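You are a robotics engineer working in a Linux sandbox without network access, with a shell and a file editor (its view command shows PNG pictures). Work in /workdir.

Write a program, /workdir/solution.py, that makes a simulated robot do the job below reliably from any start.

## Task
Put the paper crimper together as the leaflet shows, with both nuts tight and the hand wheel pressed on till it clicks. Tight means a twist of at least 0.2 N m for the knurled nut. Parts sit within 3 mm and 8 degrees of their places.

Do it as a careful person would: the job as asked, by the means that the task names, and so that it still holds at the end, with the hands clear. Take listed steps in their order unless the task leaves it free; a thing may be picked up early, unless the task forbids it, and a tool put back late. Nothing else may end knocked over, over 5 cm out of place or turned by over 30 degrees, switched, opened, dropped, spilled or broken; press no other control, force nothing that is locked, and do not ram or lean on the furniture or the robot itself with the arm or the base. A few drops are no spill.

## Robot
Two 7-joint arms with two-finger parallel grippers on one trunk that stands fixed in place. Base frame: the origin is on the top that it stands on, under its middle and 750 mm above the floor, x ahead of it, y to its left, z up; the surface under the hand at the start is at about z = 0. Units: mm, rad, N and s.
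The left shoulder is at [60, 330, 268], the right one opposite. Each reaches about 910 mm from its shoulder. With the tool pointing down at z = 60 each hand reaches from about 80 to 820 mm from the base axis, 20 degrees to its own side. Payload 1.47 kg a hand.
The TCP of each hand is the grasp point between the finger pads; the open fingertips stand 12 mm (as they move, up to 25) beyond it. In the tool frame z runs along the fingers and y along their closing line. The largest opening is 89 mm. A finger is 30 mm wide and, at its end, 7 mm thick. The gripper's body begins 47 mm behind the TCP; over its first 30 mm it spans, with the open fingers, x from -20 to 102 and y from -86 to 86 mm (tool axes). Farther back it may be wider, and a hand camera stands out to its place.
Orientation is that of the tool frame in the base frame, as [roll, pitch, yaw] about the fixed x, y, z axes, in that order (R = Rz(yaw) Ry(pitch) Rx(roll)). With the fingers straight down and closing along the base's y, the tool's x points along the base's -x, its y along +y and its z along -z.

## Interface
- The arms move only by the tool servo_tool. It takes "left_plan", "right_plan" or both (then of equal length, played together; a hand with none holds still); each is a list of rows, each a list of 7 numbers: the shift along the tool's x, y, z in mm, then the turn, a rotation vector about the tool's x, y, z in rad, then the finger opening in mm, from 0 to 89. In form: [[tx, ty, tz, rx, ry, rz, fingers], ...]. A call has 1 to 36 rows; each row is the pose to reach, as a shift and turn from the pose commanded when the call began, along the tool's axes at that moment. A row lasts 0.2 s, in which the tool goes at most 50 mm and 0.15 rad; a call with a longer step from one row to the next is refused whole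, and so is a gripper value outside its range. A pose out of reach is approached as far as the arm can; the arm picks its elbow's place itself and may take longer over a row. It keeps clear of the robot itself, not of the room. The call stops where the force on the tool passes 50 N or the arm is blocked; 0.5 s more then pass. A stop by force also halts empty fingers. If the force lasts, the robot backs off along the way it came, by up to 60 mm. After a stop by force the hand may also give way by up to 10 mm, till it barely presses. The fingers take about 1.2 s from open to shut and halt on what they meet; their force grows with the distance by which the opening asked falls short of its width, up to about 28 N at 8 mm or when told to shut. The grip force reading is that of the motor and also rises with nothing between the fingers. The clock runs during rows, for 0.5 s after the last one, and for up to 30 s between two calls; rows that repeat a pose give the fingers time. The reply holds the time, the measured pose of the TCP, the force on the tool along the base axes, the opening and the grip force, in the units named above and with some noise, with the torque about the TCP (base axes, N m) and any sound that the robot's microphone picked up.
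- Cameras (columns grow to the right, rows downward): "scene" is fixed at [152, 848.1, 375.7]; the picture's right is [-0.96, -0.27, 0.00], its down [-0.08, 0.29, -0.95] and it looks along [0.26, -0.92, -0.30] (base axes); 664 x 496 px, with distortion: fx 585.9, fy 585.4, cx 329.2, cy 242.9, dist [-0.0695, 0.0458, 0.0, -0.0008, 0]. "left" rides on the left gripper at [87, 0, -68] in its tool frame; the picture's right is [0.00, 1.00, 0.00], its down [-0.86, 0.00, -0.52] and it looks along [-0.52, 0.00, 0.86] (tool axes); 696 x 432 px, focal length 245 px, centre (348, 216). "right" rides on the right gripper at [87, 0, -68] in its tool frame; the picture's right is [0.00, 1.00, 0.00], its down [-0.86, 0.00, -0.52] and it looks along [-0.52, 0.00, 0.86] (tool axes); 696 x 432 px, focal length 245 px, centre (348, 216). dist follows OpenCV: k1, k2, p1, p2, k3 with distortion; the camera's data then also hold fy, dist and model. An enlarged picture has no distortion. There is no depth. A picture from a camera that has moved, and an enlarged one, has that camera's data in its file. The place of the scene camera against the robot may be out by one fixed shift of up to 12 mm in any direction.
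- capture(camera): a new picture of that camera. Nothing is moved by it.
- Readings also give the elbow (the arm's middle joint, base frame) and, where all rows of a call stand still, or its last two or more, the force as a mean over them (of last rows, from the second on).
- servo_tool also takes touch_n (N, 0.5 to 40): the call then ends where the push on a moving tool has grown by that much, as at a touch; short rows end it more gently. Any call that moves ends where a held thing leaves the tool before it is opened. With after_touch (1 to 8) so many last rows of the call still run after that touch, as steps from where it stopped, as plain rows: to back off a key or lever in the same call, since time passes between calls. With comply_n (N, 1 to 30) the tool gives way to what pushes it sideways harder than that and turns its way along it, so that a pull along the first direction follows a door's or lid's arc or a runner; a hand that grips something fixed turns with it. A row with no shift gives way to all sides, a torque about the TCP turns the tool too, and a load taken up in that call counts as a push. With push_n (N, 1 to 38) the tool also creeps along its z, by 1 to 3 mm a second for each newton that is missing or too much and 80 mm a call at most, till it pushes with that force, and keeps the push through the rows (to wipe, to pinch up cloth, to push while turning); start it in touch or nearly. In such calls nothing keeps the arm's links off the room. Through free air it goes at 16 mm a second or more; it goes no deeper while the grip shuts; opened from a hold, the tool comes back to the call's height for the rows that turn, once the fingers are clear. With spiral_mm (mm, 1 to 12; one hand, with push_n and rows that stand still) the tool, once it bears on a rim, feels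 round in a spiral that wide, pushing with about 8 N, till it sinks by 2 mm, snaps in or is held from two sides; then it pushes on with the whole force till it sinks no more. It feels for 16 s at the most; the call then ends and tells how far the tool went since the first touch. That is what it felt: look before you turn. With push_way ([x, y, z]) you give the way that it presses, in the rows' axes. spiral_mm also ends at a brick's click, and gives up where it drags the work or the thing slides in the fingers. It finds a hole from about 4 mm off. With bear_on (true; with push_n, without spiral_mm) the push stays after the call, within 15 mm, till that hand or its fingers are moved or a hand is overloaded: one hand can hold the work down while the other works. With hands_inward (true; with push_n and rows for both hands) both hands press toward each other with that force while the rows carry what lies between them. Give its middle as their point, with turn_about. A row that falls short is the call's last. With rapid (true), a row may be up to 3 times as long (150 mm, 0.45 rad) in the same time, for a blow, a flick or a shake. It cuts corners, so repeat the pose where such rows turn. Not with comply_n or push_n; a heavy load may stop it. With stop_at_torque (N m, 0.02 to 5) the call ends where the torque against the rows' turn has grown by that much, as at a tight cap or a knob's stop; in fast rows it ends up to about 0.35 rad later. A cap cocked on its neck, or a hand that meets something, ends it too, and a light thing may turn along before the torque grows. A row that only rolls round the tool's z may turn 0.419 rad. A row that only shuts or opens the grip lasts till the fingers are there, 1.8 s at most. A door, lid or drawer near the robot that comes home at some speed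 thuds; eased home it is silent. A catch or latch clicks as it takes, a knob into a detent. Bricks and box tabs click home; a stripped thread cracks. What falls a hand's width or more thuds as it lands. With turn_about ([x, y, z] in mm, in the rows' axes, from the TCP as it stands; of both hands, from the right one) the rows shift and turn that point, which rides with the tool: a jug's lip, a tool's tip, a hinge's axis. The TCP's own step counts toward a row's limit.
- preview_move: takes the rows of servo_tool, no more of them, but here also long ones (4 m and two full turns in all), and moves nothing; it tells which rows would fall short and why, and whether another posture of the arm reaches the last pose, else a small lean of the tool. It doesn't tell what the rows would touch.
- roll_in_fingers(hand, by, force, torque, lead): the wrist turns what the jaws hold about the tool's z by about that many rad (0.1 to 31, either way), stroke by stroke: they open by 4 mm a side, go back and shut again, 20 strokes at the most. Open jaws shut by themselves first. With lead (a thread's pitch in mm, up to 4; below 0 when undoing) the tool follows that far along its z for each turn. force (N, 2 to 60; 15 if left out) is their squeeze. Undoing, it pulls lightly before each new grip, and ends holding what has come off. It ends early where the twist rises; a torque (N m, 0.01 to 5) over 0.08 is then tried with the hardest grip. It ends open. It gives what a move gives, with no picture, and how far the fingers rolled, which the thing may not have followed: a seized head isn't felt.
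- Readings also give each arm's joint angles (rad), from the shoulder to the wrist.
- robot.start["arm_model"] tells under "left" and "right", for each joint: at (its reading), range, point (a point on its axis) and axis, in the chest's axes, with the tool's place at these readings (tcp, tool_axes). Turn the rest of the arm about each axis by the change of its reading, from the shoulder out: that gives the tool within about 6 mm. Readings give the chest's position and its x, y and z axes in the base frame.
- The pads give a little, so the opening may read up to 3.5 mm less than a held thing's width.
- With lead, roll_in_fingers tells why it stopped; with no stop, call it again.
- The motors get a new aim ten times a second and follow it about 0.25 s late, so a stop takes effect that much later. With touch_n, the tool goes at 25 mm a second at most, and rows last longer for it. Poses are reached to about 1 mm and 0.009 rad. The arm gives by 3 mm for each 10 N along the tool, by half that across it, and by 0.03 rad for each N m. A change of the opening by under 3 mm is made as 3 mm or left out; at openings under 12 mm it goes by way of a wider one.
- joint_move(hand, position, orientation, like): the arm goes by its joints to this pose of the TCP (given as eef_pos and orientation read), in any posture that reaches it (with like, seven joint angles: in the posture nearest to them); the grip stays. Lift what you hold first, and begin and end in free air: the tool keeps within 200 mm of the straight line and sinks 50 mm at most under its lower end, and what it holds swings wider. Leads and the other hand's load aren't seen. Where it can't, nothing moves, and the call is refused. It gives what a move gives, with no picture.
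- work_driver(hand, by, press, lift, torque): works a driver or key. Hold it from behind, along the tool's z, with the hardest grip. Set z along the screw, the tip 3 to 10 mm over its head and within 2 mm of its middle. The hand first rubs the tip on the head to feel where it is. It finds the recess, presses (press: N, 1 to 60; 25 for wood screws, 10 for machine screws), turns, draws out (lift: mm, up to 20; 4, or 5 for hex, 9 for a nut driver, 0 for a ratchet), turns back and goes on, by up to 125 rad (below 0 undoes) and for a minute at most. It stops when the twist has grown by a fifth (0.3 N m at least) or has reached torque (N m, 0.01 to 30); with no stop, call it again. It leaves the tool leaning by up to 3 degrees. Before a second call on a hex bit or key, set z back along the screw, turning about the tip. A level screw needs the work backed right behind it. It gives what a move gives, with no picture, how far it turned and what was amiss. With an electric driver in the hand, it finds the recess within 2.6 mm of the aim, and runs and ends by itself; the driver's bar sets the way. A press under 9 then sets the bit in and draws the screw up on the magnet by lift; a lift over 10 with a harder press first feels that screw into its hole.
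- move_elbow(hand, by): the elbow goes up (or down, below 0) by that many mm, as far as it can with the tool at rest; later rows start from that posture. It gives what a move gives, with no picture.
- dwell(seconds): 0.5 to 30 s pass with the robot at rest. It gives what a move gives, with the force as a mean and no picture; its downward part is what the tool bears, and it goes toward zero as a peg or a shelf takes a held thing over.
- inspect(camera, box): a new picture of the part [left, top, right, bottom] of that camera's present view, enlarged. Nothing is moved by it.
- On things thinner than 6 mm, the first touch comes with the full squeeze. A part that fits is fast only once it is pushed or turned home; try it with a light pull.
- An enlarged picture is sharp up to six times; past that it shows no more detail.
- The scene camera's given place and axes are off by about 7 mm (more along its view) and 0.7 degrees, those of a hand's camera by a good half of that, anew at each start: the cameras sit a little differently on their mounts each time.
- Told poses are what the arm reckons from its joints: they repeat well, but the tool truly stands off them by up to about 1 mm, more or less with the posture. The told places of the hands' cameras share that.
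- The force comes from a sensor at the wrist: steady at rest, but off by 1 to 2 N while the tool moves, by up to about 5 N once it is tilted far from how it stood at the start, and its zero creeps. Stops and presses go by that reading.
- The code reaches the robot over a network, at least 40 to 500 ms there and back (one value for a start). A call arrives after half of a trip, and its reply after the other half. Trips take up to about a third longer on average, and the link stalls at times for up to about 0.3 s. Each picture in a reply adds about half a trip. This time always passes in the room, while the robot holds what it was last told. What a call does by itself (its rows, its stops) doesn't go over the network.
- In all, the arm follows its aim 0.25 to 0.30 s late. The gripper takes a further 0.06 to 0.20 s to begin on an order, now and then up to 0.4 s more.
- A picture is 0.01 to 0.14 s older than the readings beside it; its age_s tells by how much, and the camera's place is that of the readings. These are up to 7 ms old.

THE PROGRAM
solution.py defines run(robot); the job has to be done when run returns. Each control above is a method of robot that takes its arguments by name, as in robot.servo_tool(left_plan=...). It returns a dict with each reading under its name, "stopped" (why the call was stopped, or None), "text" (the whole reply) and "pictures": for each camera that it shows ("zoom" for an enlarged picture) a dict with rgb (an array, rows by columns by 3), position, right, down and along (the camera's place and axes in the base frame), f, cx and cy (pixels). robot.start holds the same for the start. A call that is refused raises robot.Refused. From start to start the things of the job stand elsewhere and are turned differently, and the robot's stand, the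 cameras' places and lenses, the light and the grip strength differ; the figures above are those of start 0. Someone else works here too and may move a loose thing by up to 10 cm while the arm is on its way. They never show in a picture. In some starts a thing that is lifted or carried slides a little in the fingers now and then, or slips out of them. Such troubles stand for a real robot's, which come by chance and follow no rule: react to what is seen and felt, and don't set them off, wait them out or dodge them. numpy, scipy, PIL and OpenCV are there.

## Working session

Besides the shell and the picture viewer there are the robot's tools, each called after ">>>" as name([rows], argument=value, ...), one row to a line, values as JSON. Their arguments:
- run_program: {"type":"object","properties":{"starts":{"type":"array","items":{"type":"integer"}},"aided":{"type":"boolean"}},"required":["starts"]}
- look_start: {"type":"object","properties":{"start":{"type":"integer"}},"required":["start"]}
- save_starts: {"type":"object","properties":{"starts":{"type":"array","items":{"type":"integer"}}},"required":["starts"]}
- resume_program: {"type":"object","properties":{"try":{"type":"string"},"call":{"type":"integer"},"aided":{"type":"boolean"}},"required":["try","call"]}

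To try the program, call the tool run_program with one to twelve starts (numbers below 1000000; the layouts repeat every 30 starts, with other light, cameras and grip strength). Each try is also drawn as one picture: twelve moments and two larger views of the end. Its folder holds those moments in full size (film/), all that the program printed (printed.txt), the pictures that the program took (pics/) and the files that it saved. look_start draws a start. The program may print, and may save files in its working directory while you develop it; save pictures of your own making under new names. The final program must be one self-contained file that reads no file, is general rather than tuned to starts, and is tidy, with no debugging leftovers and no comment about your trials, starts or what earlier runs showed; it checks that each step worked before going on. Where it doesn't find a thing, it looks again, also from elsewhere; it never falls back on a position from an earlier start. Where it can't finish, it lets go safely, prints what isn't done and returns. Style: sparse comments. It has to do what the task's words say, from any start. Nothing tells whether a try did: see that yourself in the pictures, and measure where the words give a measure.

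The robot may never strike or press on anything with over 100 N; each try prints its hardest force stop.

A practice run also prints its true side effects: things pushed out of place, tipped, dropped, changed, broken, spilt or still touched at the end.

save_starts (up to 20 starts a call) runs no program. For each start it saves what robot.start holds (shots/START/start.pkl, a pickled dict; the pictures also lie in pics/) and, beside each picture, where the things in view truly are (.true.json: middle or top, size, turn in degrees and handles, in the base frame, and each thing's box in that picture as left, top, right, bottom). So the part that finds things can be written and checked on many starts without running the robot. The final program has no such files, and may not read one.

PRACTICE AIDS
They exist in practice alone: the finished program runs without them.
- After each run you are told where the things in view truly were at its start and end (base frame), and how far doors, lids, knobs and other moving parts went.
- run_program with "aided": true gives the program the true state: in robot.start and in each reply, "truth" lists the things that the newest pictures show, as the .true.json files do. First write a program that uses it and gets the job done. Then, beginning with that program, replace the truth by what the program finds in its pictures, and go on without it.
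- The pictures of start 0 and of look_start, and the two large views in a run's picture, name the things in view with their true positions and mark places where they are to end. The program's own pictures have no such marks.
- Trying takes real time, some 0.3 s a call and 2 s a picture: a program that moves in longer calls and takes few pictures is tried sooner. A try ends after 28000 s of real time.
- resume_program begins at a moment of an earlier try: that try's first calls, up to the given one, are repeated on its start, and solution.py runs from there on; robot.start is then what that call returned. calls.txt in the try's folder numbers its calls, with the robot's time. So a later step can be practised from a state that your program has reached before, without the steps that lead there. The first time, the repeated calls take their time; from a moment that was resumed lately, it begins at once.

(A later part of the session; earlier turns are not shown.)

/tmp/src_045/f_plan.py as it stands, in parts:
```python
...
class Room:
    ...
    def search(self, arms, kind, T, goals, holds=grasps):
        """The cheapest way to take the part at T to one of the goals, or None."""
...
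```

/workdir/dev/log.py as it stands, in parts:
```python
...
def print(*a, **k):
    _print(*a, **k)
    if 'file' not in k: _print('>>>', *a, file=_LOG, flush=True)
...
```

```bash
cd /workdir && cat src/d_parts.py; cat dev/log.py | head -120
```

```text
# ---------------------------------------------------------------- the parts

class Kind:
    """A kind of part.
    footprint: its length and width from above.
    rests: the ways it can lie, handiest first, each as its upward direction and the turn after which it looks the same.
    pinches: the closing direction, the width and the points that the pads can bear on.
    spins: the turns that leave it the same.
    drop: how far it may slide down to its seat once let go."""

    def __init__(self, name, shape, colour, footprint, rests, pinches, spins, drop=1.0):
        self.name, self.shape, self.colour, self.footprint = name, shape, colour, footprint
        self.rests, self.pinches, self.drop = rests, pinches, drop
        self.spins, self.smooth = [turn(v) for v in spins], len(spins) > 12

    def ups(self, rests):
        return [spin[:3, :3] @ up for up, _ in rests for spin in self.spins]

    def standing(self, R, ground):
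        middle = R @ self.shape.middle
        return pose(ground - [middle[0], middle[1], (self.shape.corners @ R[2]).min()], R)

    def tidied(self, T):
        """A smooth round part's turn about its axis is free: choose the one with its y axis level."""
        across = np.cross(Z, T[:3, 2])
        if not self.smooth or np.linalg.norm(across) < 1e-3:
            return T
        return pose(T[:3, 3], np.c_[np.cross(unit(across), T[:3, 2]), unit(across), T[:3, 2]])


def tipped(degrees):
    return rot(Y * np.radians(degrees)) @ Z


def around(n):
    return [Z * FULL * k / n for k in range(n)]


def patch(middle, a, b):
    u, v = np.meshgrid(np.linspace(-1, 1, 9), np.linspace(-1, 1, 9))
    return middle + np.outer(u, a) + np.outer(v, b)


def diameters(n, width, points, first=0.0):
    return [(R @ Y, width, points @ R.T) for R in rz(first + np.arange(n) * np.pi / n)]


def block(name, colour, drop):
    def flanges(way):
        return np.vstack([patch(u * 8.2 * X, 0.8 * X, 12 * way) for u in ENDS])
    pinches = [(X, 19.6, patch(0, 12 * Y, 12 * Z)), (Y, 26, flanges(Z)), (Z, 26, flanges(Y))]
    return Kind(name, BLOCK, colour, (22, 22), [(Z, np.pi), (Y, np.pi), (X, np.pi)], pinches,
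                [0 * X, np.pi * X, np.pi * Y, np.pi * Z], drop)


ROLLER_PINCHES = diameters(36, 29, patch(0, 4 * X, 14 * Z))
BASE = Kind("frame", FRAME, TEAL, (150, 110), [(Z, np.pi)], [], around(2))
BEARING_BLOCK = block("bearing block", BRASS, 50)
PRESSURE_BLOCK = block("pressure block", BLACK, 5)
DRIVE = Kind("drive roller", DRIVE_ROLLER, STEEL, (120, 24), [(X, FULL)], ROLLER_PINCHES, around(36))
IDLER = Kind("top roller", TOP_ROLLER, PINK, (78, 28), [(X, np.pi)], ROLLER_PINCHES, around(36))
PLATE = Kind("bridge plate", BRIDGE, TEAL, (128, 52), [(Z, np.pi), (Y, FULL), (-Z, np.pi)],
             [(Y, 14.2, patch(19 * Z, 14 * X, 7 * Z)), (X, 32, patch(19 * Z, 5 * Y, 7 * Z))], around(2))
KNURLED_NUT = Kind("nut", NUT, STEEL, (22, 22), [(Z, 0.1), (X, FULL), (-Z, 0.1), (tipped(53), FULL)],
                   diameters(12, 26.4, patch(3.25 * Z, 2 * X, 5.25 * Z)), around(24))
HAND_WHEEL = Kind("hand wheel", WHEEL, MAGENTA, (40, 40),
                  [(Z, FULL / 12), (X, FULL), (-Z, FULL / 12), (tipped(36), FULL)],
                  diameters(6, 45, patch(-0.6 * Z, 7 * X, 6.5 * Z), FULL / 24), around(12))
KINDS = [BEARING_BLOCK, PRESSURE_BLOCK, DRIVE, IDLER, PLATE, KNURLED_NUT, HAND_WHEEL]


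# ======== dev logging
import pickle, time, os
np.set_printoptions(precision=1, suppress=True, linewidth=200)
_S = dict(n=0, t=0, k=0, d=0, truth=[], fits=[])
def fmt(T): return f"{T[:3,3].round(1)}{np.degrees(rotvec(T[:3,:3])).round(0)}"
def say(*a): print(f"#{_S['n']} {_S['t']:.0f}s" + '  ' * _S['d'], *a, file=_LOG, flush=True)
_LOG = open('log.txt', 'w'); _print = print
def print(*a, **k):
    _print(*a, **k)
    if 'file' not in k: _print('>>>', *a, file=_LOG, flush=True)
class Spy:
    def __init__(s, r): s.r = r; s.start = r.start; s.Refused = r.Refused
    def __getattr__(s, name):
        f = getattr(s.r, name)
        def g(**k):
            _S['n'] += 1
            try: r = f(**k)
            except s.Refused as e: say('  REFUSED', name, str(e)[:20], np.array(k.get('position'))); raise
            _S['t'] = r.get('time_s', _S['t'])
            if r.get('truth'): _S['truth'] = r['truth']
            h = k.get('hand') or ('left' if 'left_plan' in k else 'right')
            ex = {a: (v[:90] if isinstance(v, str) else v) for a, v in r.items() if not a.startswith(('left', 'right', 'chest')) and a not in ('text', 'time_s', 'pictures', 'truth', 'stops so far', 'head pan, tilt') and v}
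            ex = {a: (v[8:20] + v[-22:] if a == 'stopped' and 'row' in v else v) for a, v in ex.items() if not a.startswith('stopped in')}
            if h + '_elbow' in r and r[h + '_elbow'][2] < _S.get('low', 400) - 15: _S['low'] = r[h + '_elbow'][2]; say('LOW ELBOW', name, h, np.array(r[h + '_elbow']))
            if name == 'move_elbow': say('elbow', np.array(r[h + '_elbow']), np.array(r[h + '_eef_pos']))
            if h + '_grip_force' in r: _S['grip'] = max(_S.get('grip', 0), r[h + '_grip_force'])
            if _S.get('press') and name == 'servo_tool': say('   press', np.array(r[h + '_eef_pos']), 'F', np.array(r[h + '_ft_force']), f"{np.linalg.norm(r[h + '_ft_force'][:2]):.1f}", 'M', np.array(r[h + '_torque']) * 100)
            if ex: say('  !', name, ex, np.array(r.get(h + '_eef_pos')), 'F', np.array(r.get(h + '_ft_force')), 'op', r.get(h + '_opening'))
            return r
        return g
def _draw(name, shape, T, views, others=()):
    ims = []
    for v in views:
        im = v.rgb[:, :, ::-1].copy(); M = v.match(shape, T, 1, others)
        if M is not None:
            for p, w in zip(v.project(M[0])[0], M[4]): cv2.circle(im, tuple(int(round(x)) for x in p), 1, (255, 0, 255) if w < 1 else (0, 0, 255), -1)
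        ims.append(cv2.resize(im, (696, 432)))
    cv2.imwrite(f"v{_S['n']:04d}_{name}.jpg", np.hstack(ims), [cv2.IMWRITE_JPEG_QUALITY, 80])
_fit = fit
def fit(shape, T, views, reaches=NEAR, others=(), prior=None, slack=0.35):
    r = _fit(shape, T, views, reaches, others, prior, slack); _S['fits'].append((shape, r[0], views, others, r[1], T)); return r
def _best(name):
    if not _S['fits']: return ''
    f = max(_S['fits'], key=lambda f: f[4]); _draw(name, *f[:4]); return f'{f[4]:.2f}'
def _wrap(cls, name, before=None, after=None):
    f = getattr(cls, name)
    def g(self, *a, **k):
        x = before(self, *a, **k) if before else None
        _S['d'] += 1; _S['fits'] = []
        try: r = f(self, *a, **k)
        except Failed as e: _S['d'] -= 1; say(name, 'FAILED', e, _best(name + '_fail')); _S['fits'] = []; raise
        _S['d'] -= 1
        if after: after(self, r, x, *a, **k)
        return r
    setattr(cls, name, g)
def _lean(P): return round(np.degrees(np.arccos(np.clip(-P[2, 2], -1, 1))))
def _heat(job, name):
    cv2.imwrite(f"v{_S['n']:04d}_{name}.png", cv2.applyColorMap((np.sqrt(np.clip(job.room().heights / 180, 0, 1)) * 255).astype(np.uint8), cv2.COLORMAP_TURBO)[::-1, ::-1])
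_loc = locate
def locate(kind, views, place, yaw, ground, others=()):
    T, s = _loc(kind, views, place, yaw, ground, others); _draw('locate', kind.shape, T, views, others)
    say('locate', kind.name, place, '->', fmt(T), 'up', T[2, :3].round(2), f'{s:.2f}', len(views)); return T, s
def _survey(s, r, x):
    say('survey', fmt(s.frame), [between(np.eye(4), a.mount)[:3] for a in s.arms], {k.name[:3]: [p.astype(int).tolist() for p, _ in v[:4]] for k, v in s.loose.items()}); _heat(s, 'survey')
_wrap(Job, 'survey', None, _survey)
def _plan(s, p, x, kind, T, *a):
    if p is None: say('plan NONE'); _heat(s, 'none'); pickle.dump((s.table.bare, s.table.ground, s.frame, T, kind.name, [(k.name, q.T) for k, q in s.built]), open(f"none{_S['n']}.pk", 'wb')); return
    say(f"plan {'ROUGH ' * p.rough}{p.arm.side} c{p.cost:.1f} w{p.width:.0f} g{p.gap:.0f} {_lean(T @ p.tool)}>{_lean(p.goal.T @ p.tool)}", 'seat' if p.goal.seat else p.goal.T[:3, 3])
_wrap(Job, 'plan', None, _plan)
_wrap(Job, 'pick', None, lambda s, r, x, k, T, p, *a: say('picked', 'ov', _S['ov'], _best('pick'), 'op', p.arm.opening, 'held', between(inv(p.tool), p.arm.held)[:3], 'F', p.arm.force))
def _dm(A, B): d = between(A, B); return f"{d[:3]}{np.degrees(d[3:])}"
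_wrap(Job, 'see_load', lambda s, a: a.held, lambda s, r, x, a: say('load', _best('load'), _dm(x, a.held), 'raw', _S['raw'], 'net', _S['net']))
_wrap(Job, 'see_frame', lambda s, a: s.frame, lambda s, r, x, a: say('frame', _best('frame'), _dm(x, s.frame), 'n', len((_S['view'].match(FRAME, s.frame, 1, s.parts(s.frame)) or [[]])[0])))
_wrap(Job, 'see_stub', None, lambda s, r, x, a, seat: say('stub', _best('stub'), seat.T[:3, 3]))
_fs = Job.fit_seated
def _fit_seated(s, k, seat, views):
    _S['fits'] = []; T = _fs(s, k, seat, views); fs = [f for f in _S['fits'] if f[0] is k.shape]
    f = max(fs, key=lambda f: f[4]) if T is None else next(f for f in fs if f[1] is T)
    _draw('seated', *f[:4]); M = inv(s.frame) @ f[1]
    say('NOT SEEN' if T is None else 'ASKEW' if s.askew(k, seat, T) else 'SEATED', k.name, 'ov', _S['ov'], f'{f[4]:.2f}', M[:3, 3] - seat.T[:3, 3], f'tilt {np.linalg.norm(M[:3, 2] - seat.T[:3, 2]):.3f}', [round(f[4], 2) for f in fs[:4]])
    return T
Job.fit_seated = _fit_seated
_wrap(Job, 'release', lambda s, a: say('release', a.kind and fmt(inv(s.frame) @ a.T @ a.held), 'F', a.force, 'lean', _lean(a.T)))
for _n in ('drag', 'insert', 'set_down', 'tighten', 'press', 'reseat'): _wrap(Job, _n, lambda s, *a, _n=_n, **k: say(_n))
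_wrap(Job, 'stub_end', None, lambda s, r, x: say('end', r))
_run = run
def run(robot):
    t0 = time.time(); _run(Spy(robot)); say('real', round(time.time() - t0), 'cpu', round(time.process_time()), 'grip', _S['grip'])
_ov = overlap
def overlap(kind, T, views, others):
    r = _ov(kind, T, views, others); _S['ov'] = round(r, 2); return r

_look = Arm.look
def _lk(self, *a):
    _S['view'] = v = _look(self, *a); return v
Arm.look = _lk
def _pack(v): return dict(rgb=cv2.imencode('.jpg', v.rgb, [cv2.IMWRITE_JPEG_QUALITY, 95])[1], told=v.told, f=v.f, centre=v.centre, mount=v.arm.mount, tint=v.arm.tint, opening=v.arm.opening, side=v.arm.side)
_sl = Job.see_load
def _see_load(s, arm):
    before, kind = arm.held, arm.kind
    try: _sl(s, arm)
    finally:
        with open('loads.pk', 'ab') as f: pickle.dump((_S['n'], kind.name, _pack(_S['view']), before, arm.held, s.frame, [(k.name, q.T) for k, q in s.built], arm.origin), f)
        _draw('load', kind.shape, _S['view'].tool @ arm.held, [_S['view']])
Job.see_load = _see_load
_pr = Job.press
def _press(s, arm, *a):
    _S['press'] = 1
    try:
        _pr(s, arm, *a)
    finally: _S['press'] = 0
Job.press = _press
_lh = Arm.likeliest_hold
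def _likely(s, seen):
    r = _lh(s, seen); _S['raw'] = seen[:3, 3] - s.taken[:3, 3]; _S['net'] = r[:3, 3] - s.taken[:3, 3]; return r
Arm.likeliest_hold = _likely
_tr = Arm.travel
def _travel(s, T):
```

```bash
cd /workdir/runs/045_start133 && python -c "
import cv2,glob,numpy as np
fs=[glob.glob(f'v{n:04d}_*.jpg')[0] for n in (430,435,436,465,541,546,576,651)]
print(fs)
ims=[cv2.resize(cv2.imread(f)[:,:696],(696,432)) for f in fs]
cv2.imwrite('/tmp/m133.png',np.vstack([np.hstack(ims[i:i+2]) for i in range(0,8,2)]))
"
```

```text
['v0430_load.jpg', 'v0435_load.jpg', 'v0436_frame.jpg', 'v0465_load.jpg', 'v0541_load.jpg', 'v0546_load.jpg', 'v0576_load.jpg', 'v0651_load.jpg']
```

View /tmp/m133.png

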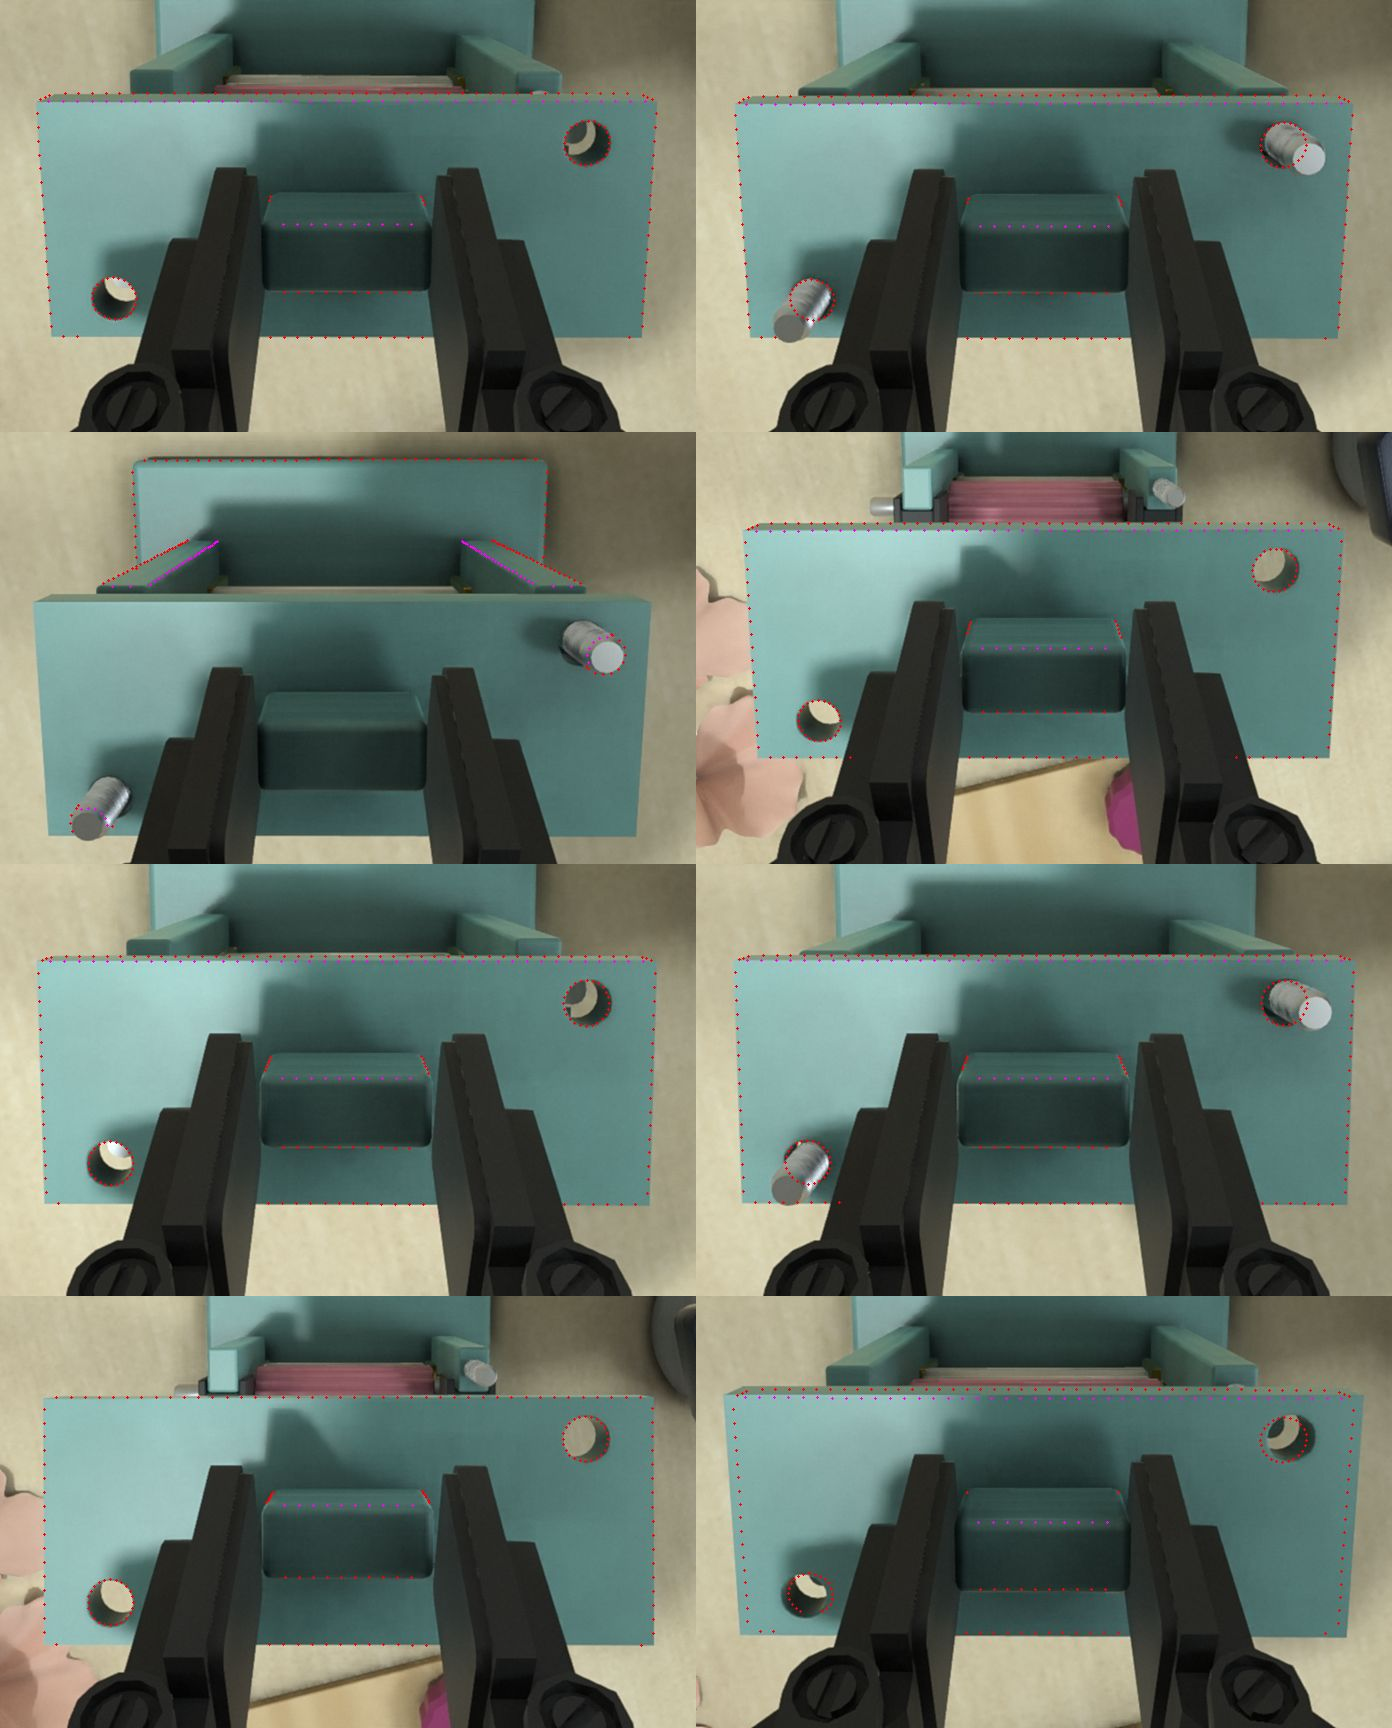

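```bash
cd /workdir && cat src/c_arm.py
```

```text
# ---------------------------------------------------------------- the arms

CAMERA = pose([86.6, 0, -67.5], np.c_[Y, [-0.856, 0, -0.517], [-0.517, 0, 0.856]])
UPPER_ARM, FOREARM = np.array([52.5, 0, 293]), np.array([-77.5, 0, 342.5])
PADS = 16 * Z
TRAVEL_HEIGHT = 250
MOST_STRAIN = 1.45

Posture = namedtuple("Posture", "strain joints elbow wrist")


@cache
def hand_points(opening=38):
    return skin([*finger_boxes(opening), *BODY_BOXES], 18)


def untwisted(q):
    """Like joint angles, with the upper arm's roll taken over by the shoulder."""
    return np.r_[q[0] + q[2] * np.cos(q[1]), q[1], 0, q[3:]]


class Arm:
    def __init__(self, robot, side):
        self.robot, self.side = robot, side
        model = robot.start["arm_model"][side]
        self.limits = np.array(model["range"])
        self.shoulder = np.array(robot.start["chest position"]) + model["point"][0]
        self.outward = np.array([1, np.sign(self.shoulder[1]), 1])
        self.mirror = np.where(np.arange(7) % 2, 1, np.sign(model["axis"][0][2]))
        self.mount, self.tint, self.heard = np.eye(4), None, ""
        self.read(robot.start)
        self.aim, self.asked = self.T, 89.0
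        self.kind, self.width, self.held, self.taken, self.origin = None, 0.0, None, None, None
        self.parked, self.spurned, self.overhead = False, [], np.full(GRID, TRAVEL_HEIGHT)

    def call(self, control, **arguments):
        try:
            return self.read(getattr(self.robot, control)(**arguments))
        except self.robot.Refused as why:
            raise Failed(f"{control} was refused: {why}") from None

    def read(self, reply):
        def get(name):
            return np.array(reply[f"{self.side}_{name}"], float)
        self.T = pose(get("eef_pos"), Rotation.from_euler("xyz", get("orientation")).as_matrix())
        self.joints, self.opening = get("joint angles"), float(get("opening"))
        self.force, self.torque, self.elbow = get("ft_force"), get("torque"), get("elbow")
        self.heard += reply.get("heard") or ""
        return reply

    def postures(self, T):
        """Joint angles, elbow and wrist for each of a range of angles of the last joint."""
        q7 = np.linspace(-2.9, 2.9, 59)
        R6 = T[:3, :3] @ rz(np.pi - q7)
        wrist = T[:3, 3] - 150 * T[:3, 2] + R6 @ [76, 0, -97]
        d = wrist - self.shoulder
        a, b = np.linalg.norm(UPPER_ARM), np.linalg.norm(FOREARM)
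        with np.errstate(invalid="ignore"):
            q4 = (np.arccos(((d * d).sum(1) - a * a - b * b) / (2 * a * b))
                  + np.arctan2(UPPER_ARM[0], UPPER_ARM[2]) - np.arctan2(FOREARM[0], FOREARM[2]))
            v = ry(-q4) @ UPPER_ARM + FOREARM
            d6 = np.einsum("nij,ni->nj", R6, d)
            q6 = np.arctan2(-d6[:, 0], d6[:, 2]) - np.arccos(v[:, 2] / np.hypot(d6[:, 0], d6[:, 2]))
        R5 = R6 @ ry(-q6)
        d5 = np.einsum("nij,ni->nj", R5, d) * np.sign(v[:, :1])
        q5 = -np.arctan2(d5[:, 1], d5[:, 0])
        R3 = R5 @ rz(-q5) @ ry(-q4)
        w = np.where(R3[:, 2, 0] < 0, 1, -1)
        q = np.c_[np.arctan2(w * R3[:, 1, 2], w * R3[:, 0, 2]), w * np.arccos(np.clip(R3[:, 2, 2], -1, 1)),
                  np.arctan2(w * R3[:, 2, 1], -w * R3[:, 2, 0]), q4, q5, q6, q7]
        return q * self.mirror, self.shoulder + R3 @ UPPER_ARM, wrist

    def crowding(self, R, origins, opening=38):
        """For each place of the tool, what it costs to be that near to the arms' columns or the mast between them."""
        x, y, z = np.moveaxis(hand_points(opening) @ R.T + np.reshape(origins, (-1, 1, 3)), 2, 0)
        column = np.hypot(x - self.shoulder[0], np.abs(y) - abs(self.shoulder[1])) - 85 - 6 * (z < 45)
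        mast = np.minimum(np.hypot(x, y) - 54, np.maximum(x - 76, np.abs(y) - 30))
        room = np.minimum(column, mast).min(1)
        return np.where(room > 0, 0.1 * np.maximum(12 - room, 0), np.inf)

    def posture(self, T):
        """The easiest posture for a pose. Its strain is infinite where there is none."""
        q, elbow, wrist = self.postures(T)
        room = np.minimum(q - self.limits[:, 0], self.limits[:, 1] - q).min(1)
        strain = (4 * np.maximum(0.3 - room, 0) + np.maximum(540 - elbow[:, 2], 0) / 150
                  + 0.3 * np.abs(q[:, 4]) + 2 * np.maximum(0.5 - q[:, 5], 0))
        strain[~((room > 0.03) & (q[:, 5] > 0.15) & (elbow[:, 2] > 300) & (wrist[:, 2] > 130))] = np.inf
        i = strain.argmin()
        return Posture(strain[i], q[i], elbow[i], wrist[i])

    def spurns(self, T):
        """How often the arm has failed at or above this pose."""
        return sum(alike(shifted(T, Z * (P[2, 3] - T[2, 3])), P, 45, 0.2) for P in self.spurned)

    def rows(self, targets, steps):
        rows, last, back = [], self.aim, inv(self.aim)
        for target, step in zip(targets, steps):
            d = between(last, target)
            n = max(1, int(np.ceil(max(np.linalg.norm(d[:3]) / step, np.linalg.norm(d[3:]) / 0.13))))
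            for k in range(1, n + 1):
                T = back @ nudged(last, d * k / n)
                rows.append([*map(float, T[:3, 3]), *map(float, rotvec(T[:3, :3])), self.asked])
            last = target
        return rows

    def play(self, rows, **options):
        return self.call("servo_tool", **{self.side + "_plan": rows}, **options)

    def note_aim(self, aim):
        """Rows count from the commanded pose, which the arm meets only to half a step."""
        give = 0.6 + 0.3 * np.linalg.norm(self.force), 0.005 + 0.03 * np.linalg.norm(self.torque)
        bound = np.repeat(give, 3)
        self.aim = nudged(self.T, np.clip(between(self.T, aim), -bound, bound))

    def check_load(self):
        if self.kind and self.opening < self.width - 5:
            self.call("dwell", seconds=0.7)
            self.width = self.opening
            if self.opening < 8:
                self.kind = None
                raise Lost("it slipped out of the fingers")

    def sight(self):
        """The camera's line of sight to the held part, in the tool's axes."""
        return unit(self.held[:3, 3] - CAMERA[:3, 3])

    def likeliest_hold(self, seen):
        """One picture tells little of distance. For that, lean on how the part was taken and on gravity."""
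        def unlikely(slide):
            error = moved - slide
            return (error @ error - (error @ ray) ** 2) / 0.7 ** 2 + (error @ ray / 1.5) ** 2 + 4 * slide.any()

        ray, moved = self.sight(), apply(seen @ inv(self.taken), PADS) - PADS
        downs = [-unit(T[2, :3] * [1, 0, 1]) for T in (self.T, self.origin @ inv(self.taken))]
        slide = min([np.zeros(3)] + [down * d for down in downs for d in np.arange(3, 8.1, 0.5)], key=unlikely)
        return shifted(seen, -0.7 * ((moved - slide) @ ray) * ray)

    def move(self, *targets, step=30, **options):
        """Goes in straight lines through the poses, step mm a row. Tells whether nothing stopped it."""
        steps = np.broadcast_to(step, len(targets)).astype(float)
        while len(rows := self.rows(targets, steps)) > 35 and steps.min() < 45:
            steps = np.minimum(steps * 1.1, 45)
        start, stopped = self.aim, self.play(rows + rows[-1:], **options)["stopped"]
        if not stopped:
            self.note_aim(targets[-1])
        elif "row's line" in stopped:
            d = between(start, targets[-1])
            self.note_aim(nudged(start, d * (between(start, self.T)[:3] @ d[:3]) / max(d[:3] @ d[:3], 1e-6)))
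        else:
            self.aim = self.T
        self.check_load()
        return not stopped

    def reach(self, T, step=30, **options):
        self.move(T, step=step, **options)
        if not alike(self.T, T, 3, 0.04):
            self.spurned.append(T)
            raise Lost(f"the {self.side} hand fell short")

    def grip(self, opening):
        self.asked = float(np.clip(opening, 0, 89))
        self.kind = self.kind if opening == 0 else None
        self.play([[0.0] * 6 + [self.asked]] * 3)

    def spin(self, angle, lead=0.0, **options):
        """Rolls the tool about its own axis, advancing by lead in a turn."""
        n = int(abs(angle) / 0.41) + 1
        turns = np.linspace(0, angle, n + 1)[1:].tolist()
        rows = [[0.0, 0.0, lead * a / FULL, 0.0, 0.0, a, self.asked] for a in turns]
        aim, stopped = self.aim, self.play(rows, **options)["stopped"]
        self.note_aim(self.T if stopped else aim @ pose(Z * lead * angle / FULL, rot(Z * angle)))
        return not stopped

    def roll(self):
        """The last joint's angle, counted about the tool's z."""
        return self.joints[6] * self.mirror[6]

    def lift_elbow(self):
        if self.elbow[2] < 420:
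            with suppress(Failed):
                self.call("move_elbow", hand=self.side, by=float(540 - self.elbow[2]))
                self.note_aim(self.aim)

    def raised(self, T, toward=None):
        """The pose, lifted until the hand and its load pass over everything there, or on the way to another pose."""
        points = np.vstack([hand_points(), *([apply(self.held, self.kind.shape.corners)] if self.kind else [])])
        way = T[:3, 3] if toward is None else np.linspace(T[:3, 3], toward[:3, 3], 12)
        return shifted(T, Z * max(0, self.overhead[cells(way)].max() - apply(T, points)[:, 2].min()))

    def rise(self, toward=None):
        up = self.raised(self.aim, toward)
        if up[2, 3] > self.aim[2, 3] + 5:
            self.move(up, step=40)

    def swing(self, T, like):
        """Goes to a pose by the joints. Tells whether the robot found a way."""
        angles = Rotation.from_matrix(T[:3, :3]).as_euler("xyz")
        try:
            self.call("joint_move", hand=self.side, position=T[:3, 3].tolist(), orientation=angles.tolist(),
                      like=like.tolist())
        except Failed:
            return False
        self.note_aim(T)
        self.check_load()
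        if not alike(self.T, T, 5, 0.06):
            raise Failed(f"the {self.side} arm stopped on its way")
        return True

    def bearing(self, T):
        return np.arctan2(*(T[:2, 3] - self.shoulder[:2])[::-1])

    def easy(self, bearing, reach, roll):
        """A high, upright pose with its joint angles, that far from the column and with the last joint near roll."""
        place = np.r_[self.shoulder[:2], 380] + rot(Z * bearing) @ X * reach
        poses = [self.raised(pose(place, R @ DOWN)) for R in rz(np.arange(24) * FULL / 24)]
        options = [(T, untwisted(posture.joints)) for T in poses if (posture := self.posture(T)).strain < 1]
        return min(options, key=lambda option: abs(option[1][6] - roll))

    def travel(self, T):
        """Goes up, and over to above the pose: at once where the robot finds a way, else by easy stopovers."""
        self.rise(T)
        self.parked, posture = False, self.posture(T)
        like = untwisted(posture.joints if posture.strain < np.inf else self.joints)
        ends = [self.bearing(T), 370, like[6]], [self.bearing(self.T), 370, self.joints[6]]
        over = self.raised(T, self.T)
        stops = [(over, like)] + [self.easy(*stop) for stop in np.linspace(*ends, 3)]
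        while stops:
            reached = next((i for i, stop in enumerate(stops) if self.swing(*stop)), None)
            if reached is None:
                self.move(stops[-1][0])
            stops = stops[:-1 if reached is None else reached]
        if not alike(self.T, over, 5, 0.06):
            self.spurned.append(T)
            raise Failed(f"the {self.side} arm finds no way there")

    def face(self, eyes, target):
        """Brings the camera to one of the eyes, looking at the target. Tells whether it got there."""
        options = []
        for eye, roll in itertools.product(eyes, np.arange(16) * FULL / 16):
            T = self.raised(pose(eye, align(Z, unit(target - eye)) @ rot(Z * roll)) @ inv(CAMERA))
            posture = self.posture(T)
            if T[2, 2] < -0.6 and posture.strain < 2 and self.crowding(T[:3, :3], T[:3, 3]) == 0:
                options.append((posture.strain + 2.5 * T[2, 2] + 0.05 * np.abs(posture.joints - self.joints).max(), T))
        for _, T in sorted(options, key=lambda option: option[0])[:12:3]:
            try:
                self.travel(T)
                return True
            except Failed:
                continue
        return False

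    def park(self):
        """Stretches out to its own side, which keeps the elbow out of the other arm's way too."""
        if not self.parked:
            self.travel(self.easy(0.9 * self.outward[1], 450, self.joints[6])[0])
            self.parked = True

    def capture(self):
        return View(self.robot.capture(camera=self.side)["pictures"][self.side], self)

    def look(self, points, border=8.0):
        """An enlarged picture that holds the points."""
        q = apply(inv(self.T @ CAMERA @ self.mount), np.reshape(points, (-1, 3)))
        depth = np.maximum(q[:, 2:], 30)
        uv, size = 245 * q[:, :2] / depth + [348, 216], np.array([696, 432])
        scale = np.clip(((np.ptp(uv, axis=0) + 490 * border / depth.mean()) / size).max(), 1 / 6, 1)
        half = size * scale / 2
        mid = np.clip((uv.min(0) + uv.max(0)) / 2, half, size - half)
        box = np.r_[mid - half, mid + half].round().astype(int).tolist()
        return View(self.robot.inspect(camera=self.side, box=box)["pictures"]["zoom"], self)
```

```bash
cd /workdir && cat src/b_vision.py; cut -c1-170 runs/045_start135/log.txt | grep -n -B12 -A8 "frame was not found"
```

```text
# ---------------------------------------------------------------- fitting shapes to pictures

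OPPONENT = np.array([[0.33, 0.34, 0.33], [0.9, -0.9, 0], [0.35, 0.35, -0.7]])
COARSE = (8, 8, 5, 5, 3, 3, 2, 1.2, 0.8)
NEAR = (4, 3, 2, 2, 1.2, 0.8)
CLOSE = (3, 2, 2, 1.2, 0.8, 0.7, 0.5)
FINE = (1.5, 1, 0.7, 0.5)
UNSEEN, TABLE, BOARD, TEAL, BRASS, BLACK, STEEL, PINK, MAGENTA, OTHER = range(10)
CELL, CORNER, GRID = 2.0, np.array([-60.0, -680.0]), (360, 680)


class View:
    """One picture of a hand's camera."""

    def __init__(self, picture, arm):
        u, _, v = np.linalg.svd(np.c_[picture["right"], picture["down"], picture["along"]])
        self.arm, self.told = arm, pose(picture["position"], u @ v)
        self.tool = self.told @ inv(CAMERA)
        self.fingers = Shape([*finger_boxes(arm.opening), BODY_BOXES[0]], step=50)
        self.f, self.centre = picture["f"], np.array([picture["cx"], picture["cy"]]) - 0.5
        self.rgb = picture["rgb"]
        self.size = np.array(self.rgb.shape[1::-1])

    @property
    def T(self):
        return self.told @ self.arm.mount

    @property
    def eye(self):
        return self.T[:3, 3]

    def carry(self, T):
        self.told, self.tool = T @ self.told, T @ self.tool

    @cached_property
    def tones(self):
        return cv2.GaussianBlur(cv2.transform(self.rgb.astype(np.float32), OPPONENT), (0, 0), 0.8)

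    def hues(self):
        r, g, b = cv2.split(np.log(cv2.GaussianBlur(self.rgb.astype(np.float32), (0, 0), 0.8) + 6))
        return np.dstack([r - g, g - b, g])

    @cached_property
    def colours(self):
        """A colour class for each pixel, judged against the table's own tint."""
        red, yellow, light = (self.hues() - self.arm.tint).transpose(2, 0, 1)
        wooden = (yellow > -0.045) & (yellow < 0.27) & (np.abs(red - 0.5 * yellow) < 0.06) & (light > -1)
        grey = (np.abs(red) < 0.16) & (np.abs(yellow + 0.1) < 0.2)
        rules = {BOARD: wooden & (yellow > 0.065), TABLE: wooden, TEAL: (red < -0.22) & (yellow < 0.1),
                 BRASS: (yellow > 0.4) & (red > -0.15), BLACK: grey & (light < -0.8),
                 STEEL: grey & (yellow < -0.045) & (red < 0.03), MAGENTA: (red > 0.3) & (yellow < -0.36),
                 PINK: (red > 0.26) & (yellow < -0.15)}
        classes = np.select(list(rules.values()), list(rules), OTHER).astype(np.uint8)
        classes[self.silhouette(self.fingers, self.tool, 2.5) > 0] = UNSEEN
        v, u = np.ogrid[:self.size[1], :self.size[0]]
        u, v = (u - self.centre[0]) / self.f, (v - self.centre[1]) / self.f
        classes[(v > 0.58) | (self.T[2, 0] * u + self.T[2, 1] * v + self.T[2, 2] > -0.2)] = UNSEEN
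        return classes

    def silhouette(self, shape, T, grow=0.0):
        mask = np.zeros(self.rgb.shape[:2], np.uint8)
        for solid in shape.solids:
            uv, q = self.project(apply(T, solid + grow * np.sign(solid - solid.mean(0))))
            if q[:, 2].min() > 5:
                cv2.fillConvexPoly(mask, cv2.convexHull(np.round(uv * 4).astype(np.int32)), 1, shift=2)
        return mask

    def from_above(self, z):
        """The colour classes laid onto the table's grid, as if everything were at height z."""
        K = np.array([[self.f, 0, self.centre[0]], [0, self.f, self.centre[1]], [0, 0, 1]])
        H = K @ self.T[:3, :3].T @ np.c_[CELL * Y, CELL * X, np.r_[CORNER, z] - self.eye]
        return cv2.warpPerspective(self.colours, H, GRID[::-1], flags=cv2.INTER_NEAREST | cv2.WARP_INVERSE_MAP)

    def project(self, points):
        q = (points - self.eye) @ self.T[:3, :3]
        return self.centre + self.f * q[..., :2] / np.maximum(q[..., 2:], 1), q

    def rays(self, pixels):
        return unit(np.c_[(pixels - self.centre) / self.f, np.ones(len(pixels))]) @ self.T[:3, :3].T

    def match(self, shape, T, reach, others=()):
        """For each visible edge point of the shape, the offset in mm to the best edge of the picture within reach."""
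        eye = apply(inv(T), self.eye)
        points, facing, crease = shape.edges(eye)
        i = np.flatnonzero(facing)
        i = i[shape.cover(points[i], eye, -0.35) == 0]
        world = apply(T, points[i])
        uv, q = self.project(world)
        seen = (q[:, 2] > 20) & (uv > 3).all(1) & (uv < self.size - 4).all(1)
        seen &= cover([(self.fingers, self.tool), *others], world, self.eye, 0.6) == 0
        if seen.sum() < 8:
            return None
        i, world, uv, q = i[seen], world[seen], uv[seen], q[seen]
        t = unit(self.project(world + 0.1 * shape.t[i] @ T[:3, :3].T)[0] - uv)
        n = np.c_[-t[:, 1], t[:, 0]]
        span = int(np.clip(reach * self.f / q[:, 2].mean(), 3, 60))
        k = np.arange(-span - 2, span + 3)
        grid = uv[:, None, None] + k[:, None, None] * n[:, None, None] + np.c_[[-2, 0, 2]] * t[:, None, None]
        profile = cv2.remap(self.tones, grid.astype(np.float32).reshape(len(i), -1, 2), None, cv2.INTER_LINEAR,
                            borderMode=cv2.BORDER_REPLICATE).reshape(len(i), len(k), 3, 3).sum(2) / 3
        g = np.linalg.norm(profile[:, 2:] - profile[:, :-2], axis=2) / 2
        peak = g[:, 1:-1] * ((g[:, 1:-1] >= g[:, :-2]) & (g[:, 1:-1] > g[:, 2:])) * 60 / (profile[:, 2:-2, 0] + 30)
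        j = (peak / (peak + 4) * np.exp(-0.5 * (k[2:-2] / (0.7 * span)) ** 2)).argmax(1)
        row = np.arange(len(j))
        a, b, c = g[row, j], g[row, j + 1], g[row, j + 2]
        offset = j - span + np.clip(0.5 * (a - c) / np.minimum(a - 2 * b + c, -1e-6), -0.5, 0.5)
        strength = peak[row, j] ** 2 / (peak[row, j] ** 2 + 4)
        way = np.c_[n, -(n * q[:, :2]).sum(1) / q[:, 2]] @ self.T[:3, :3].T
        return world, way, offset * q[:, 2] / self.f, strength, np.where(crease[i], 0.25, 1.0)


def robust_step(J, r, w, reach, stiffness, pull):
    x = np.zeros(J.shape[1])
    for scale in (1, 0.5, 0.3):
        u = w / (1 + ((r - J @ x) / (scale * reach)) ** 2) ** 2
        x = np.linalg.solve((J.T * u) @ J + stiffness, (J.T * u) @ r + pull)
    return x


def fit(shape, T, views, reaches=NEAR, others=(), prior=None, slack=0.35):
    """Fits the pose of a shape to the edges in the views. Gives it with the share of edges that agree.
    prior: a pose, the axes to judge in, and the expected error along and about each of them."""
    for reach in reaches:
        found = [m for m in (view.match(shape, T, reach, others) for view in views) if m]
        if not found:
            return T, 0.0
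        world, way, r, strength, weight = map(np.concatenate, zip(*found))
        J = np.c_[way, np.cross(world - T[:3, 3], way)]
        stiffness, pull = np.diag([0.01] * 3 + [0.03 * shape.radius ** 2] * 3), np.zeros(6)
        if prior:
            axes = np.kron(np.eye(2), prior[1])
            hold = axes @ np.diag(0.3 / np.square(prior[2])) @ axes.T
            stiffness, pull = stiffness + hold, hold @ between(T, prior[0])
        x = robust_step(J, r, strength * weight, reach, stiffness, pull)
        T = nudged(T, x)
    return T, float((strength * weight * np.exp(-0.5 * ((r - J @ x) / slack) ** 2)).sum() / weight.sum())


def support(shape, T, view, others):
    """How much of the picture's level edges a pose explains: these tell how a part sits between the fingers."""
    found = view.match(shape, T, 0.7, others)
    if not found:
        return 0.0
    _, way, r, strength, weight = found
    crosswise = np.maximum(1 - (way @ view.T[:3, 0]) ** 2, 0) ** 2
    return (crosswise * np.sqrt(weight) * (strength * np.exp(-0.5 * (r / 0.35) ** 2) - 0.25)).sum()


def calibrate(arm, views, guess):
    """Finds the camera's true place on its mount from views of the frame, and gives the frame's pose."""
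    hold = 0.3 / np.r_[np.inf, np.inf, 0.5, 0.003, 0.003, np.inf, 4, 4, 4, 0.01, 0.01, 0.01] ** 2
    results = []
    for yaw in (0, -0.07, 0.07):
        T, arm.mount = guess @ turn(Z * yaw), np.eye(4)
        for reach in (10, 8, 6, 5, 4, 3, 2, 2, 1.2, 0.8) * 2:
            rows = [np.zeros((0, 14))]
            for view in views:
                if found := view.match(FRAME, T, reach):
                    world, way, r, strength, weight = found
                    R = view.told[:3, :3]
                    rows.append(np.c_[way, np.cross(world - T[:3, 3], way), -way @ R,
                                      -np.cross(world - view.eye, way) @ R, r, strength * weight])
            rows = np.vstack(rows)
            error = np.r_[between(T, level(T)), -between(np.eye(4), arm.mount)]
            x = robust_step(rows[:, :12], rows[:, 12], rows[:, 13], reach, np.diag(hold + 1e-3), hold * error)
            T, arm.mount = nudged(T, x[:6]), nudged(arm.mount, x[6:])
        results.append((fit(FRAME, T, views, FINE[-1:])[1], T, arm.mount))
    _, T, arm.mount = max(results, key=lambda result: result[0])
    return T
121-#462 863s   frame 0.62 [-1.3 -0.2 -0.6][-0.4  0.4 -0.1] n 213
122-#465 871s   load 0.84 [ 0. -0. -0.][-0.   0.4 -0. ] raw [ 0.9 -0.5  2.6] net [ 1.7 -0.5  1.8]
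123-#466 871s   frame 0.65 [0.4 0.  0.1][-0.1  0.1  0.1] n 221
124-#468 878s   release [ -0.1   0.9 112.5][ 0. -0.  0.] F [-2.  -2.8 -1.2] lean 27
125-#473 889s frame 0.46 [-0.6 -0.2 -0.7][ 0.3 -0.1  0. ] n 426
126-#476 894s frame 0.50 [ 0.5 -0.3  0.5][-0.2 -0.2 -0. ] n 361
127-#477 894s SEATED bridge plate ov 0.98 0.73 [ 0.8 -0.8 -0.2] tilt 0.005 [0.73, 0.25, 0.72, 0.72]
128-#486 906s locate nut [ 334. -218.] -> [ 332.3 -217.8   18.5][ -0.   0. 148.] up [-0.  0.  1.] 0.63 3
129-#486 906s plan right c1.0 w26 g13 8>7 seat
130-#494 926s     ! servo_tool {'stopped': 'in row 11 (rmmanded pose is now th', 'heard': 'thud'} [ 331.2 -215.9  273.3] F [0.2 0.1 0.1] op 0.0
131-#495 928s pick FAILED it slipped out of the fingers 0.65
132->>> nut: it slipped out of the fingers
133:#518 970s survey FAILED the frame was not found 0.41
134:>>> nut: the frame was not found
135-#561 1059s survey [229.6 -21.    0.5][ -0.  -0. 149.] [array([ 3.8, -1.4, -0.4]), array([ 3.4, -0.2, -1.3])] {'bea': [], 'pre': [[222, -446], [290, -446], [24, 68], [58, 
136-#570 1072s locate nut [ 338. -216.] -> [ 335.9 -215.7   18.5][ -0.   0. 148.] up [-0.  0.  1.] 0.62 3
137-#570 1072s plan right c1.0 w26 g13 0>0 seat
138-#578 1095s picked ov 0.71 0.62 op 26.9 held [-0.4  0.  -0. ] F [-0.1  0.4 -0.1]
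139-#578 1095s insert
140-#580 1097s   load 0.72 [-0.  -0.7 -0.4][-0.2  0.1  0.1] raw [ 0.4 -0.7 -0.8] net [-0.  -0.7 -0.4]
141-#581 1097s   frame 0.64 [ 0.4  1.  -0. ][ 0.1 -0.1  0. ] n 201
142-#584 1105s   load 0.78 [ 0.2  0.  -0.1][-0.1  0.2 -0. ] raw [ 0.8 -0.6 -1.1] net [ 0.1 -0.6 -0.5]
```

```bash
cd /workdir && cat > dev/bias.py <<'E'
import re,glob,sys,numpy as np
ray=np.array([-0.55,0,0.83])
for d in sorted(sum((glob.glob(f'runs/{b}_start*') for b in sys.argv[1:]),[])):
    side=kind=None; out={'left':[],'right':[]}; first=False; mounts=''
    for l in open(d+'/log.txt'):
        if m:=re.search(r'survey \[.*?(\[array.*?\)\])',l): mounts=re.sub(r'array|[()]','',m[1])
        if m:=re.search(r'locate (\w+)',l): kind=m[1][:3]
        if m:=re.search(r'plan (?:ROUGH )?(left|right)',l): side=m[1]
        if 'picked' in l: first=True
        if first and (m:=re.search(r' load .* raw \[(.*?)\]',l)):
            v=np.array(m[1].split(),float); first=False
            a=v@ray; c=np.linalg.norm(v-a*ray)
            out[side].append(f'{kind}{a:+.1f}'+('*' if c>1.2 else ''))
    print(d[5:],mounts)
    for s in out:
        if out[s]: print('   ',s[0],' '.join(out[s]))
E
python dev/bias.py 045 043
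```

```text
043_start120 [[-4.9,  1.1, -0.8], [ 1. ,  2.6, -5.5]]
    l bea+0.8* top+1.9* top+1.3* han-0.7
    r bea-0.2 pre+0.1 pre-0.5 pre+0.1 bri+1.0* nut-1.3 nut+1.0 nut-3.3
043_start121 [[ 0.5, -0. , -8.8], [-0.6,  4.3, -0.1]]
    l top-0.1 top+0.6 han-1.7
    r bea+0.1 bea+0.2 bea-0.2 bea+0.4 pre-0.2 pre-0.4 bri+0.2 nut-0.5 nut-0.1
043_start122 [[ 1.4,  1.3, -2.1], [-0.4,  0.1, 13.1]]
    l top+1.2* top+0.7 top-0.9* han+0.4*
    r bea-0.8 bea-0.9 pre-0.7 pre-0.3 bri-0.2 nut-1.4 nut+2.9
043_start127 [[-0.3,  1.6, -1.3], [1. , 2.2, 1.5]]
    l top-0.3 top-0.5 han+0.4*
    r bea-1.8 bea-1.7 pre-1.0 pre+0.0 pre-0.4 bri-0.1 nut-0.8 nut-4.7 nut-2.0
043_start131 [[-0.1,  1.4, -5.7], [1.1, 0. , 4.5]]
    l top-0.5* top+0.4 top-2.1 han-0.1*
    r bea-0.4 bea-0.3 bea-1.1 bea-1.2 pre-1.3 pre-0.9 bri-0.6 nut-0.7 nut-1.0
043_start137 [[-3.6, -1.1,  8.3], [-2.7,  3.4, -2.9]]
    l top+1.7 top+0.7 top+0.5 han-0.3 han-0.9 han-1.0 han-0.9 han-1.2 han-0.6 han-0.9 han-0.0
    r bea-0.1 bea-0.3 pre+0.2 pre-0.1 pre-0.5 bri+0.1 nut-0.4 nut-0.2
043_start138 [[0.3, 5.3, 4.6], [1.7, 2.8, 1.4]]
    l top+1.3* top+0.2 top-2.7 nut-1.9* han-0.4
    r bea-1.9* bea-0.5 bea+0.0 bea-0.7 pre-0.9 pre-0.2 bri-0.1* nut-0.7
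043_start140 [[-0.4,  3. ,  2. ], [-0.4,  0.9, -0.1]]
    l top+0.4 top+0.1 han-1.0 han-0.4
    r bea+0.7 bea-0.5 pre+1.1 pre-2.5 bri+6.6* nut-1.4 nut+0.5
043_start141 [[-1.9,  2.3,  2.7], [-1.5, -1.4,  4.6]]
    l top+0.4 top-0.1 top-1.9 han+0.3
    r bea-0.3 bea+0.3 pre-0.3 pre-0.4 bri-0.1 nut-0.4 nut+3.2
043_start145 [[ 1.4,  2.5, -4. ], [  2. ,  -0.5, -10.9]]
    l top+1.0 top+0.9 han-0.5
    r bea-1.0 bea-0.3 pre-0.2 pre-1.4 bri-0.2 nut-0.7 nut+2.4*
043_start148 [[-2.9,  3.5, -3.2], [ 4.7, -2.5,  4.8]]
    l top+0.4* top+0.9* bri-2.0 nut-2.7 nut-3.0 han+0.6
    r bea-1.0 bea-0.7* bea-0.4 pre+0.4 pre+1.7* nut-0.6 nut-1.1 nut-0.8 nut+3.2
043_start166 [[0.6, 4.1, 3.7], [-0.5, -4. ,  0.6]]
    l top+0.7* top+0.8* han-1.3 han-0.8
    r bea-1.1 bea-0.3 pre-1.1 pre-0.4 bri-0.2 nut-1.7 nut-0.7
045_start123 [[0.8, 1.8, 1.7], [-2.2,  2.1, -0. ]]
    l top+1.1* top+0.6* han+0.2*
    r bea-0.1 bea-0.2 pre-0.1 pre-0.2 pre-0.2 bri-0.1 nut-0.4 nut-0.4
045_start124 [[ 0.7, -0.1, -2. ], [-0.8, -0.6, -3.5]]
    l top+1.0 top+0.5 han+0.4
    r bea+0.5 bea+0.3 bea-0.4 bea+0.6 bea+0.4 pre+0.6 pre+0.0 bri+0.3 nut+0.1 nut+0.1
045_start125 [[ 2.6, -1.9, -2.4], [1.4, 1.1, 3.3]]
    l top+1.2 top+1.9 han-0.3
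    r bea-0.5 bea+0.0 bea-0.3 bea+0.6 bea-0.4 pre-0.1 pre-0.3 pre+0.4* bri+6.2 nut-0.9 nut+0.8
045_start126 [[-1. , -0.1,  4.4], [ 4.3,  0.1, 11.1]]
    l top-0.7 top-0.6* han-0.7
    r bea-0.3 bea+0.5 bea-0.4 bea-0.1 pre-0.3 pre-0.2 bri-0.2 nut-1.4 nut-0.5
045_start128 [[-2.6, -1.4,  2.9], [0.1, 2.4, 2.2]]
    l top+1.4 top+0.9* top-0.3* han+0.1*
    r bea-0.4 bea-0.8 pre-0.2 pre+0.5 bri-0.1 nut-0.1 nut+2.8
045_start129 [[-2.7,  1.6, -5.7], [ 2.4,  3.5, -8.9]]
    l top+0.4 top-0.1 han-0.4*
    r bea+0.2 bea+0.4 bea+0.5 pre+0.8 pre+0.8 bri+0.4 nut-0.1 nut+0.1
045_start130 [[ 0.5,  1.4, -2.1], [-1. ,  1.5,  8.1]]
    l top+0.5 top+1.0 han-5.1*
    r bea-1.2 bea-0.6 bea-0.2 pre-1.7 pre-0.6 bri-0.1 nut-0.8 nut-0.9
045_start132 [[-0.9, -1.3, -7.3], [-1.3, -0.5,  1.5]]
    l top+1.5 top+0.5 han-1.2
    r bea-0.8 bea-0.3 pre-0.4* pre-0.5 bri-0.3 nut+3.0* nut-1.2
045_start133 [[ 1.7,  3.7, -3.9], [ -1.1,  -1.7, -16.3]]
    l top-1.5 top-0.7* han+0.7*
    r bea-6.1 bea-6.3 bea-3.9* pre-6.6 pre-6.1 pre-5.3* pre-6.5 bri+0.1 bri+6.4 bri-6.4 nut-6.7 nut-6.1
045_start134 [[ 2. , -1.1, -8.3], [0.1, 4.5, 5.9]]
    l top+0.4 top+0.2 han+0.4*
    r bea+0.0 bea+0.1 pre-0.2 pre+0.0 pre+3.2* bri+0.2 nut-0.4 nut-0.6
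045_start135 [[ 3.8, -1.4, -0.4], [ 3.4, -0.2, -1.3]]
    l top+1.7* top+1.9 han+0.5
    r bea-0.8 bea-1.2 pre-1.0 pre-1.0 bri+1.7* nut-0.9 nut+2.4*
045_start197 [[-1.8,  3.8,  1.1], [-1.8,  3.7, -0.4]]
    l top+2.0* top+0.9* han-1.5
    r bea-0.7 bea-0.1 pre+4.1 pre+3.1* pre-0.2 bri+0.2 nut-0.9 nut-0.6
```

View /workdir/runs/045_start135/v0518_survey_fail.jpg

```text
read_image /workdir/runs/045_start135/v0518_survey_fail.jpg failed: ret.returncode=1, ret.stderr=b'convert: the picture is 5568x432 pixels; each side may be at most 4096\n'
```

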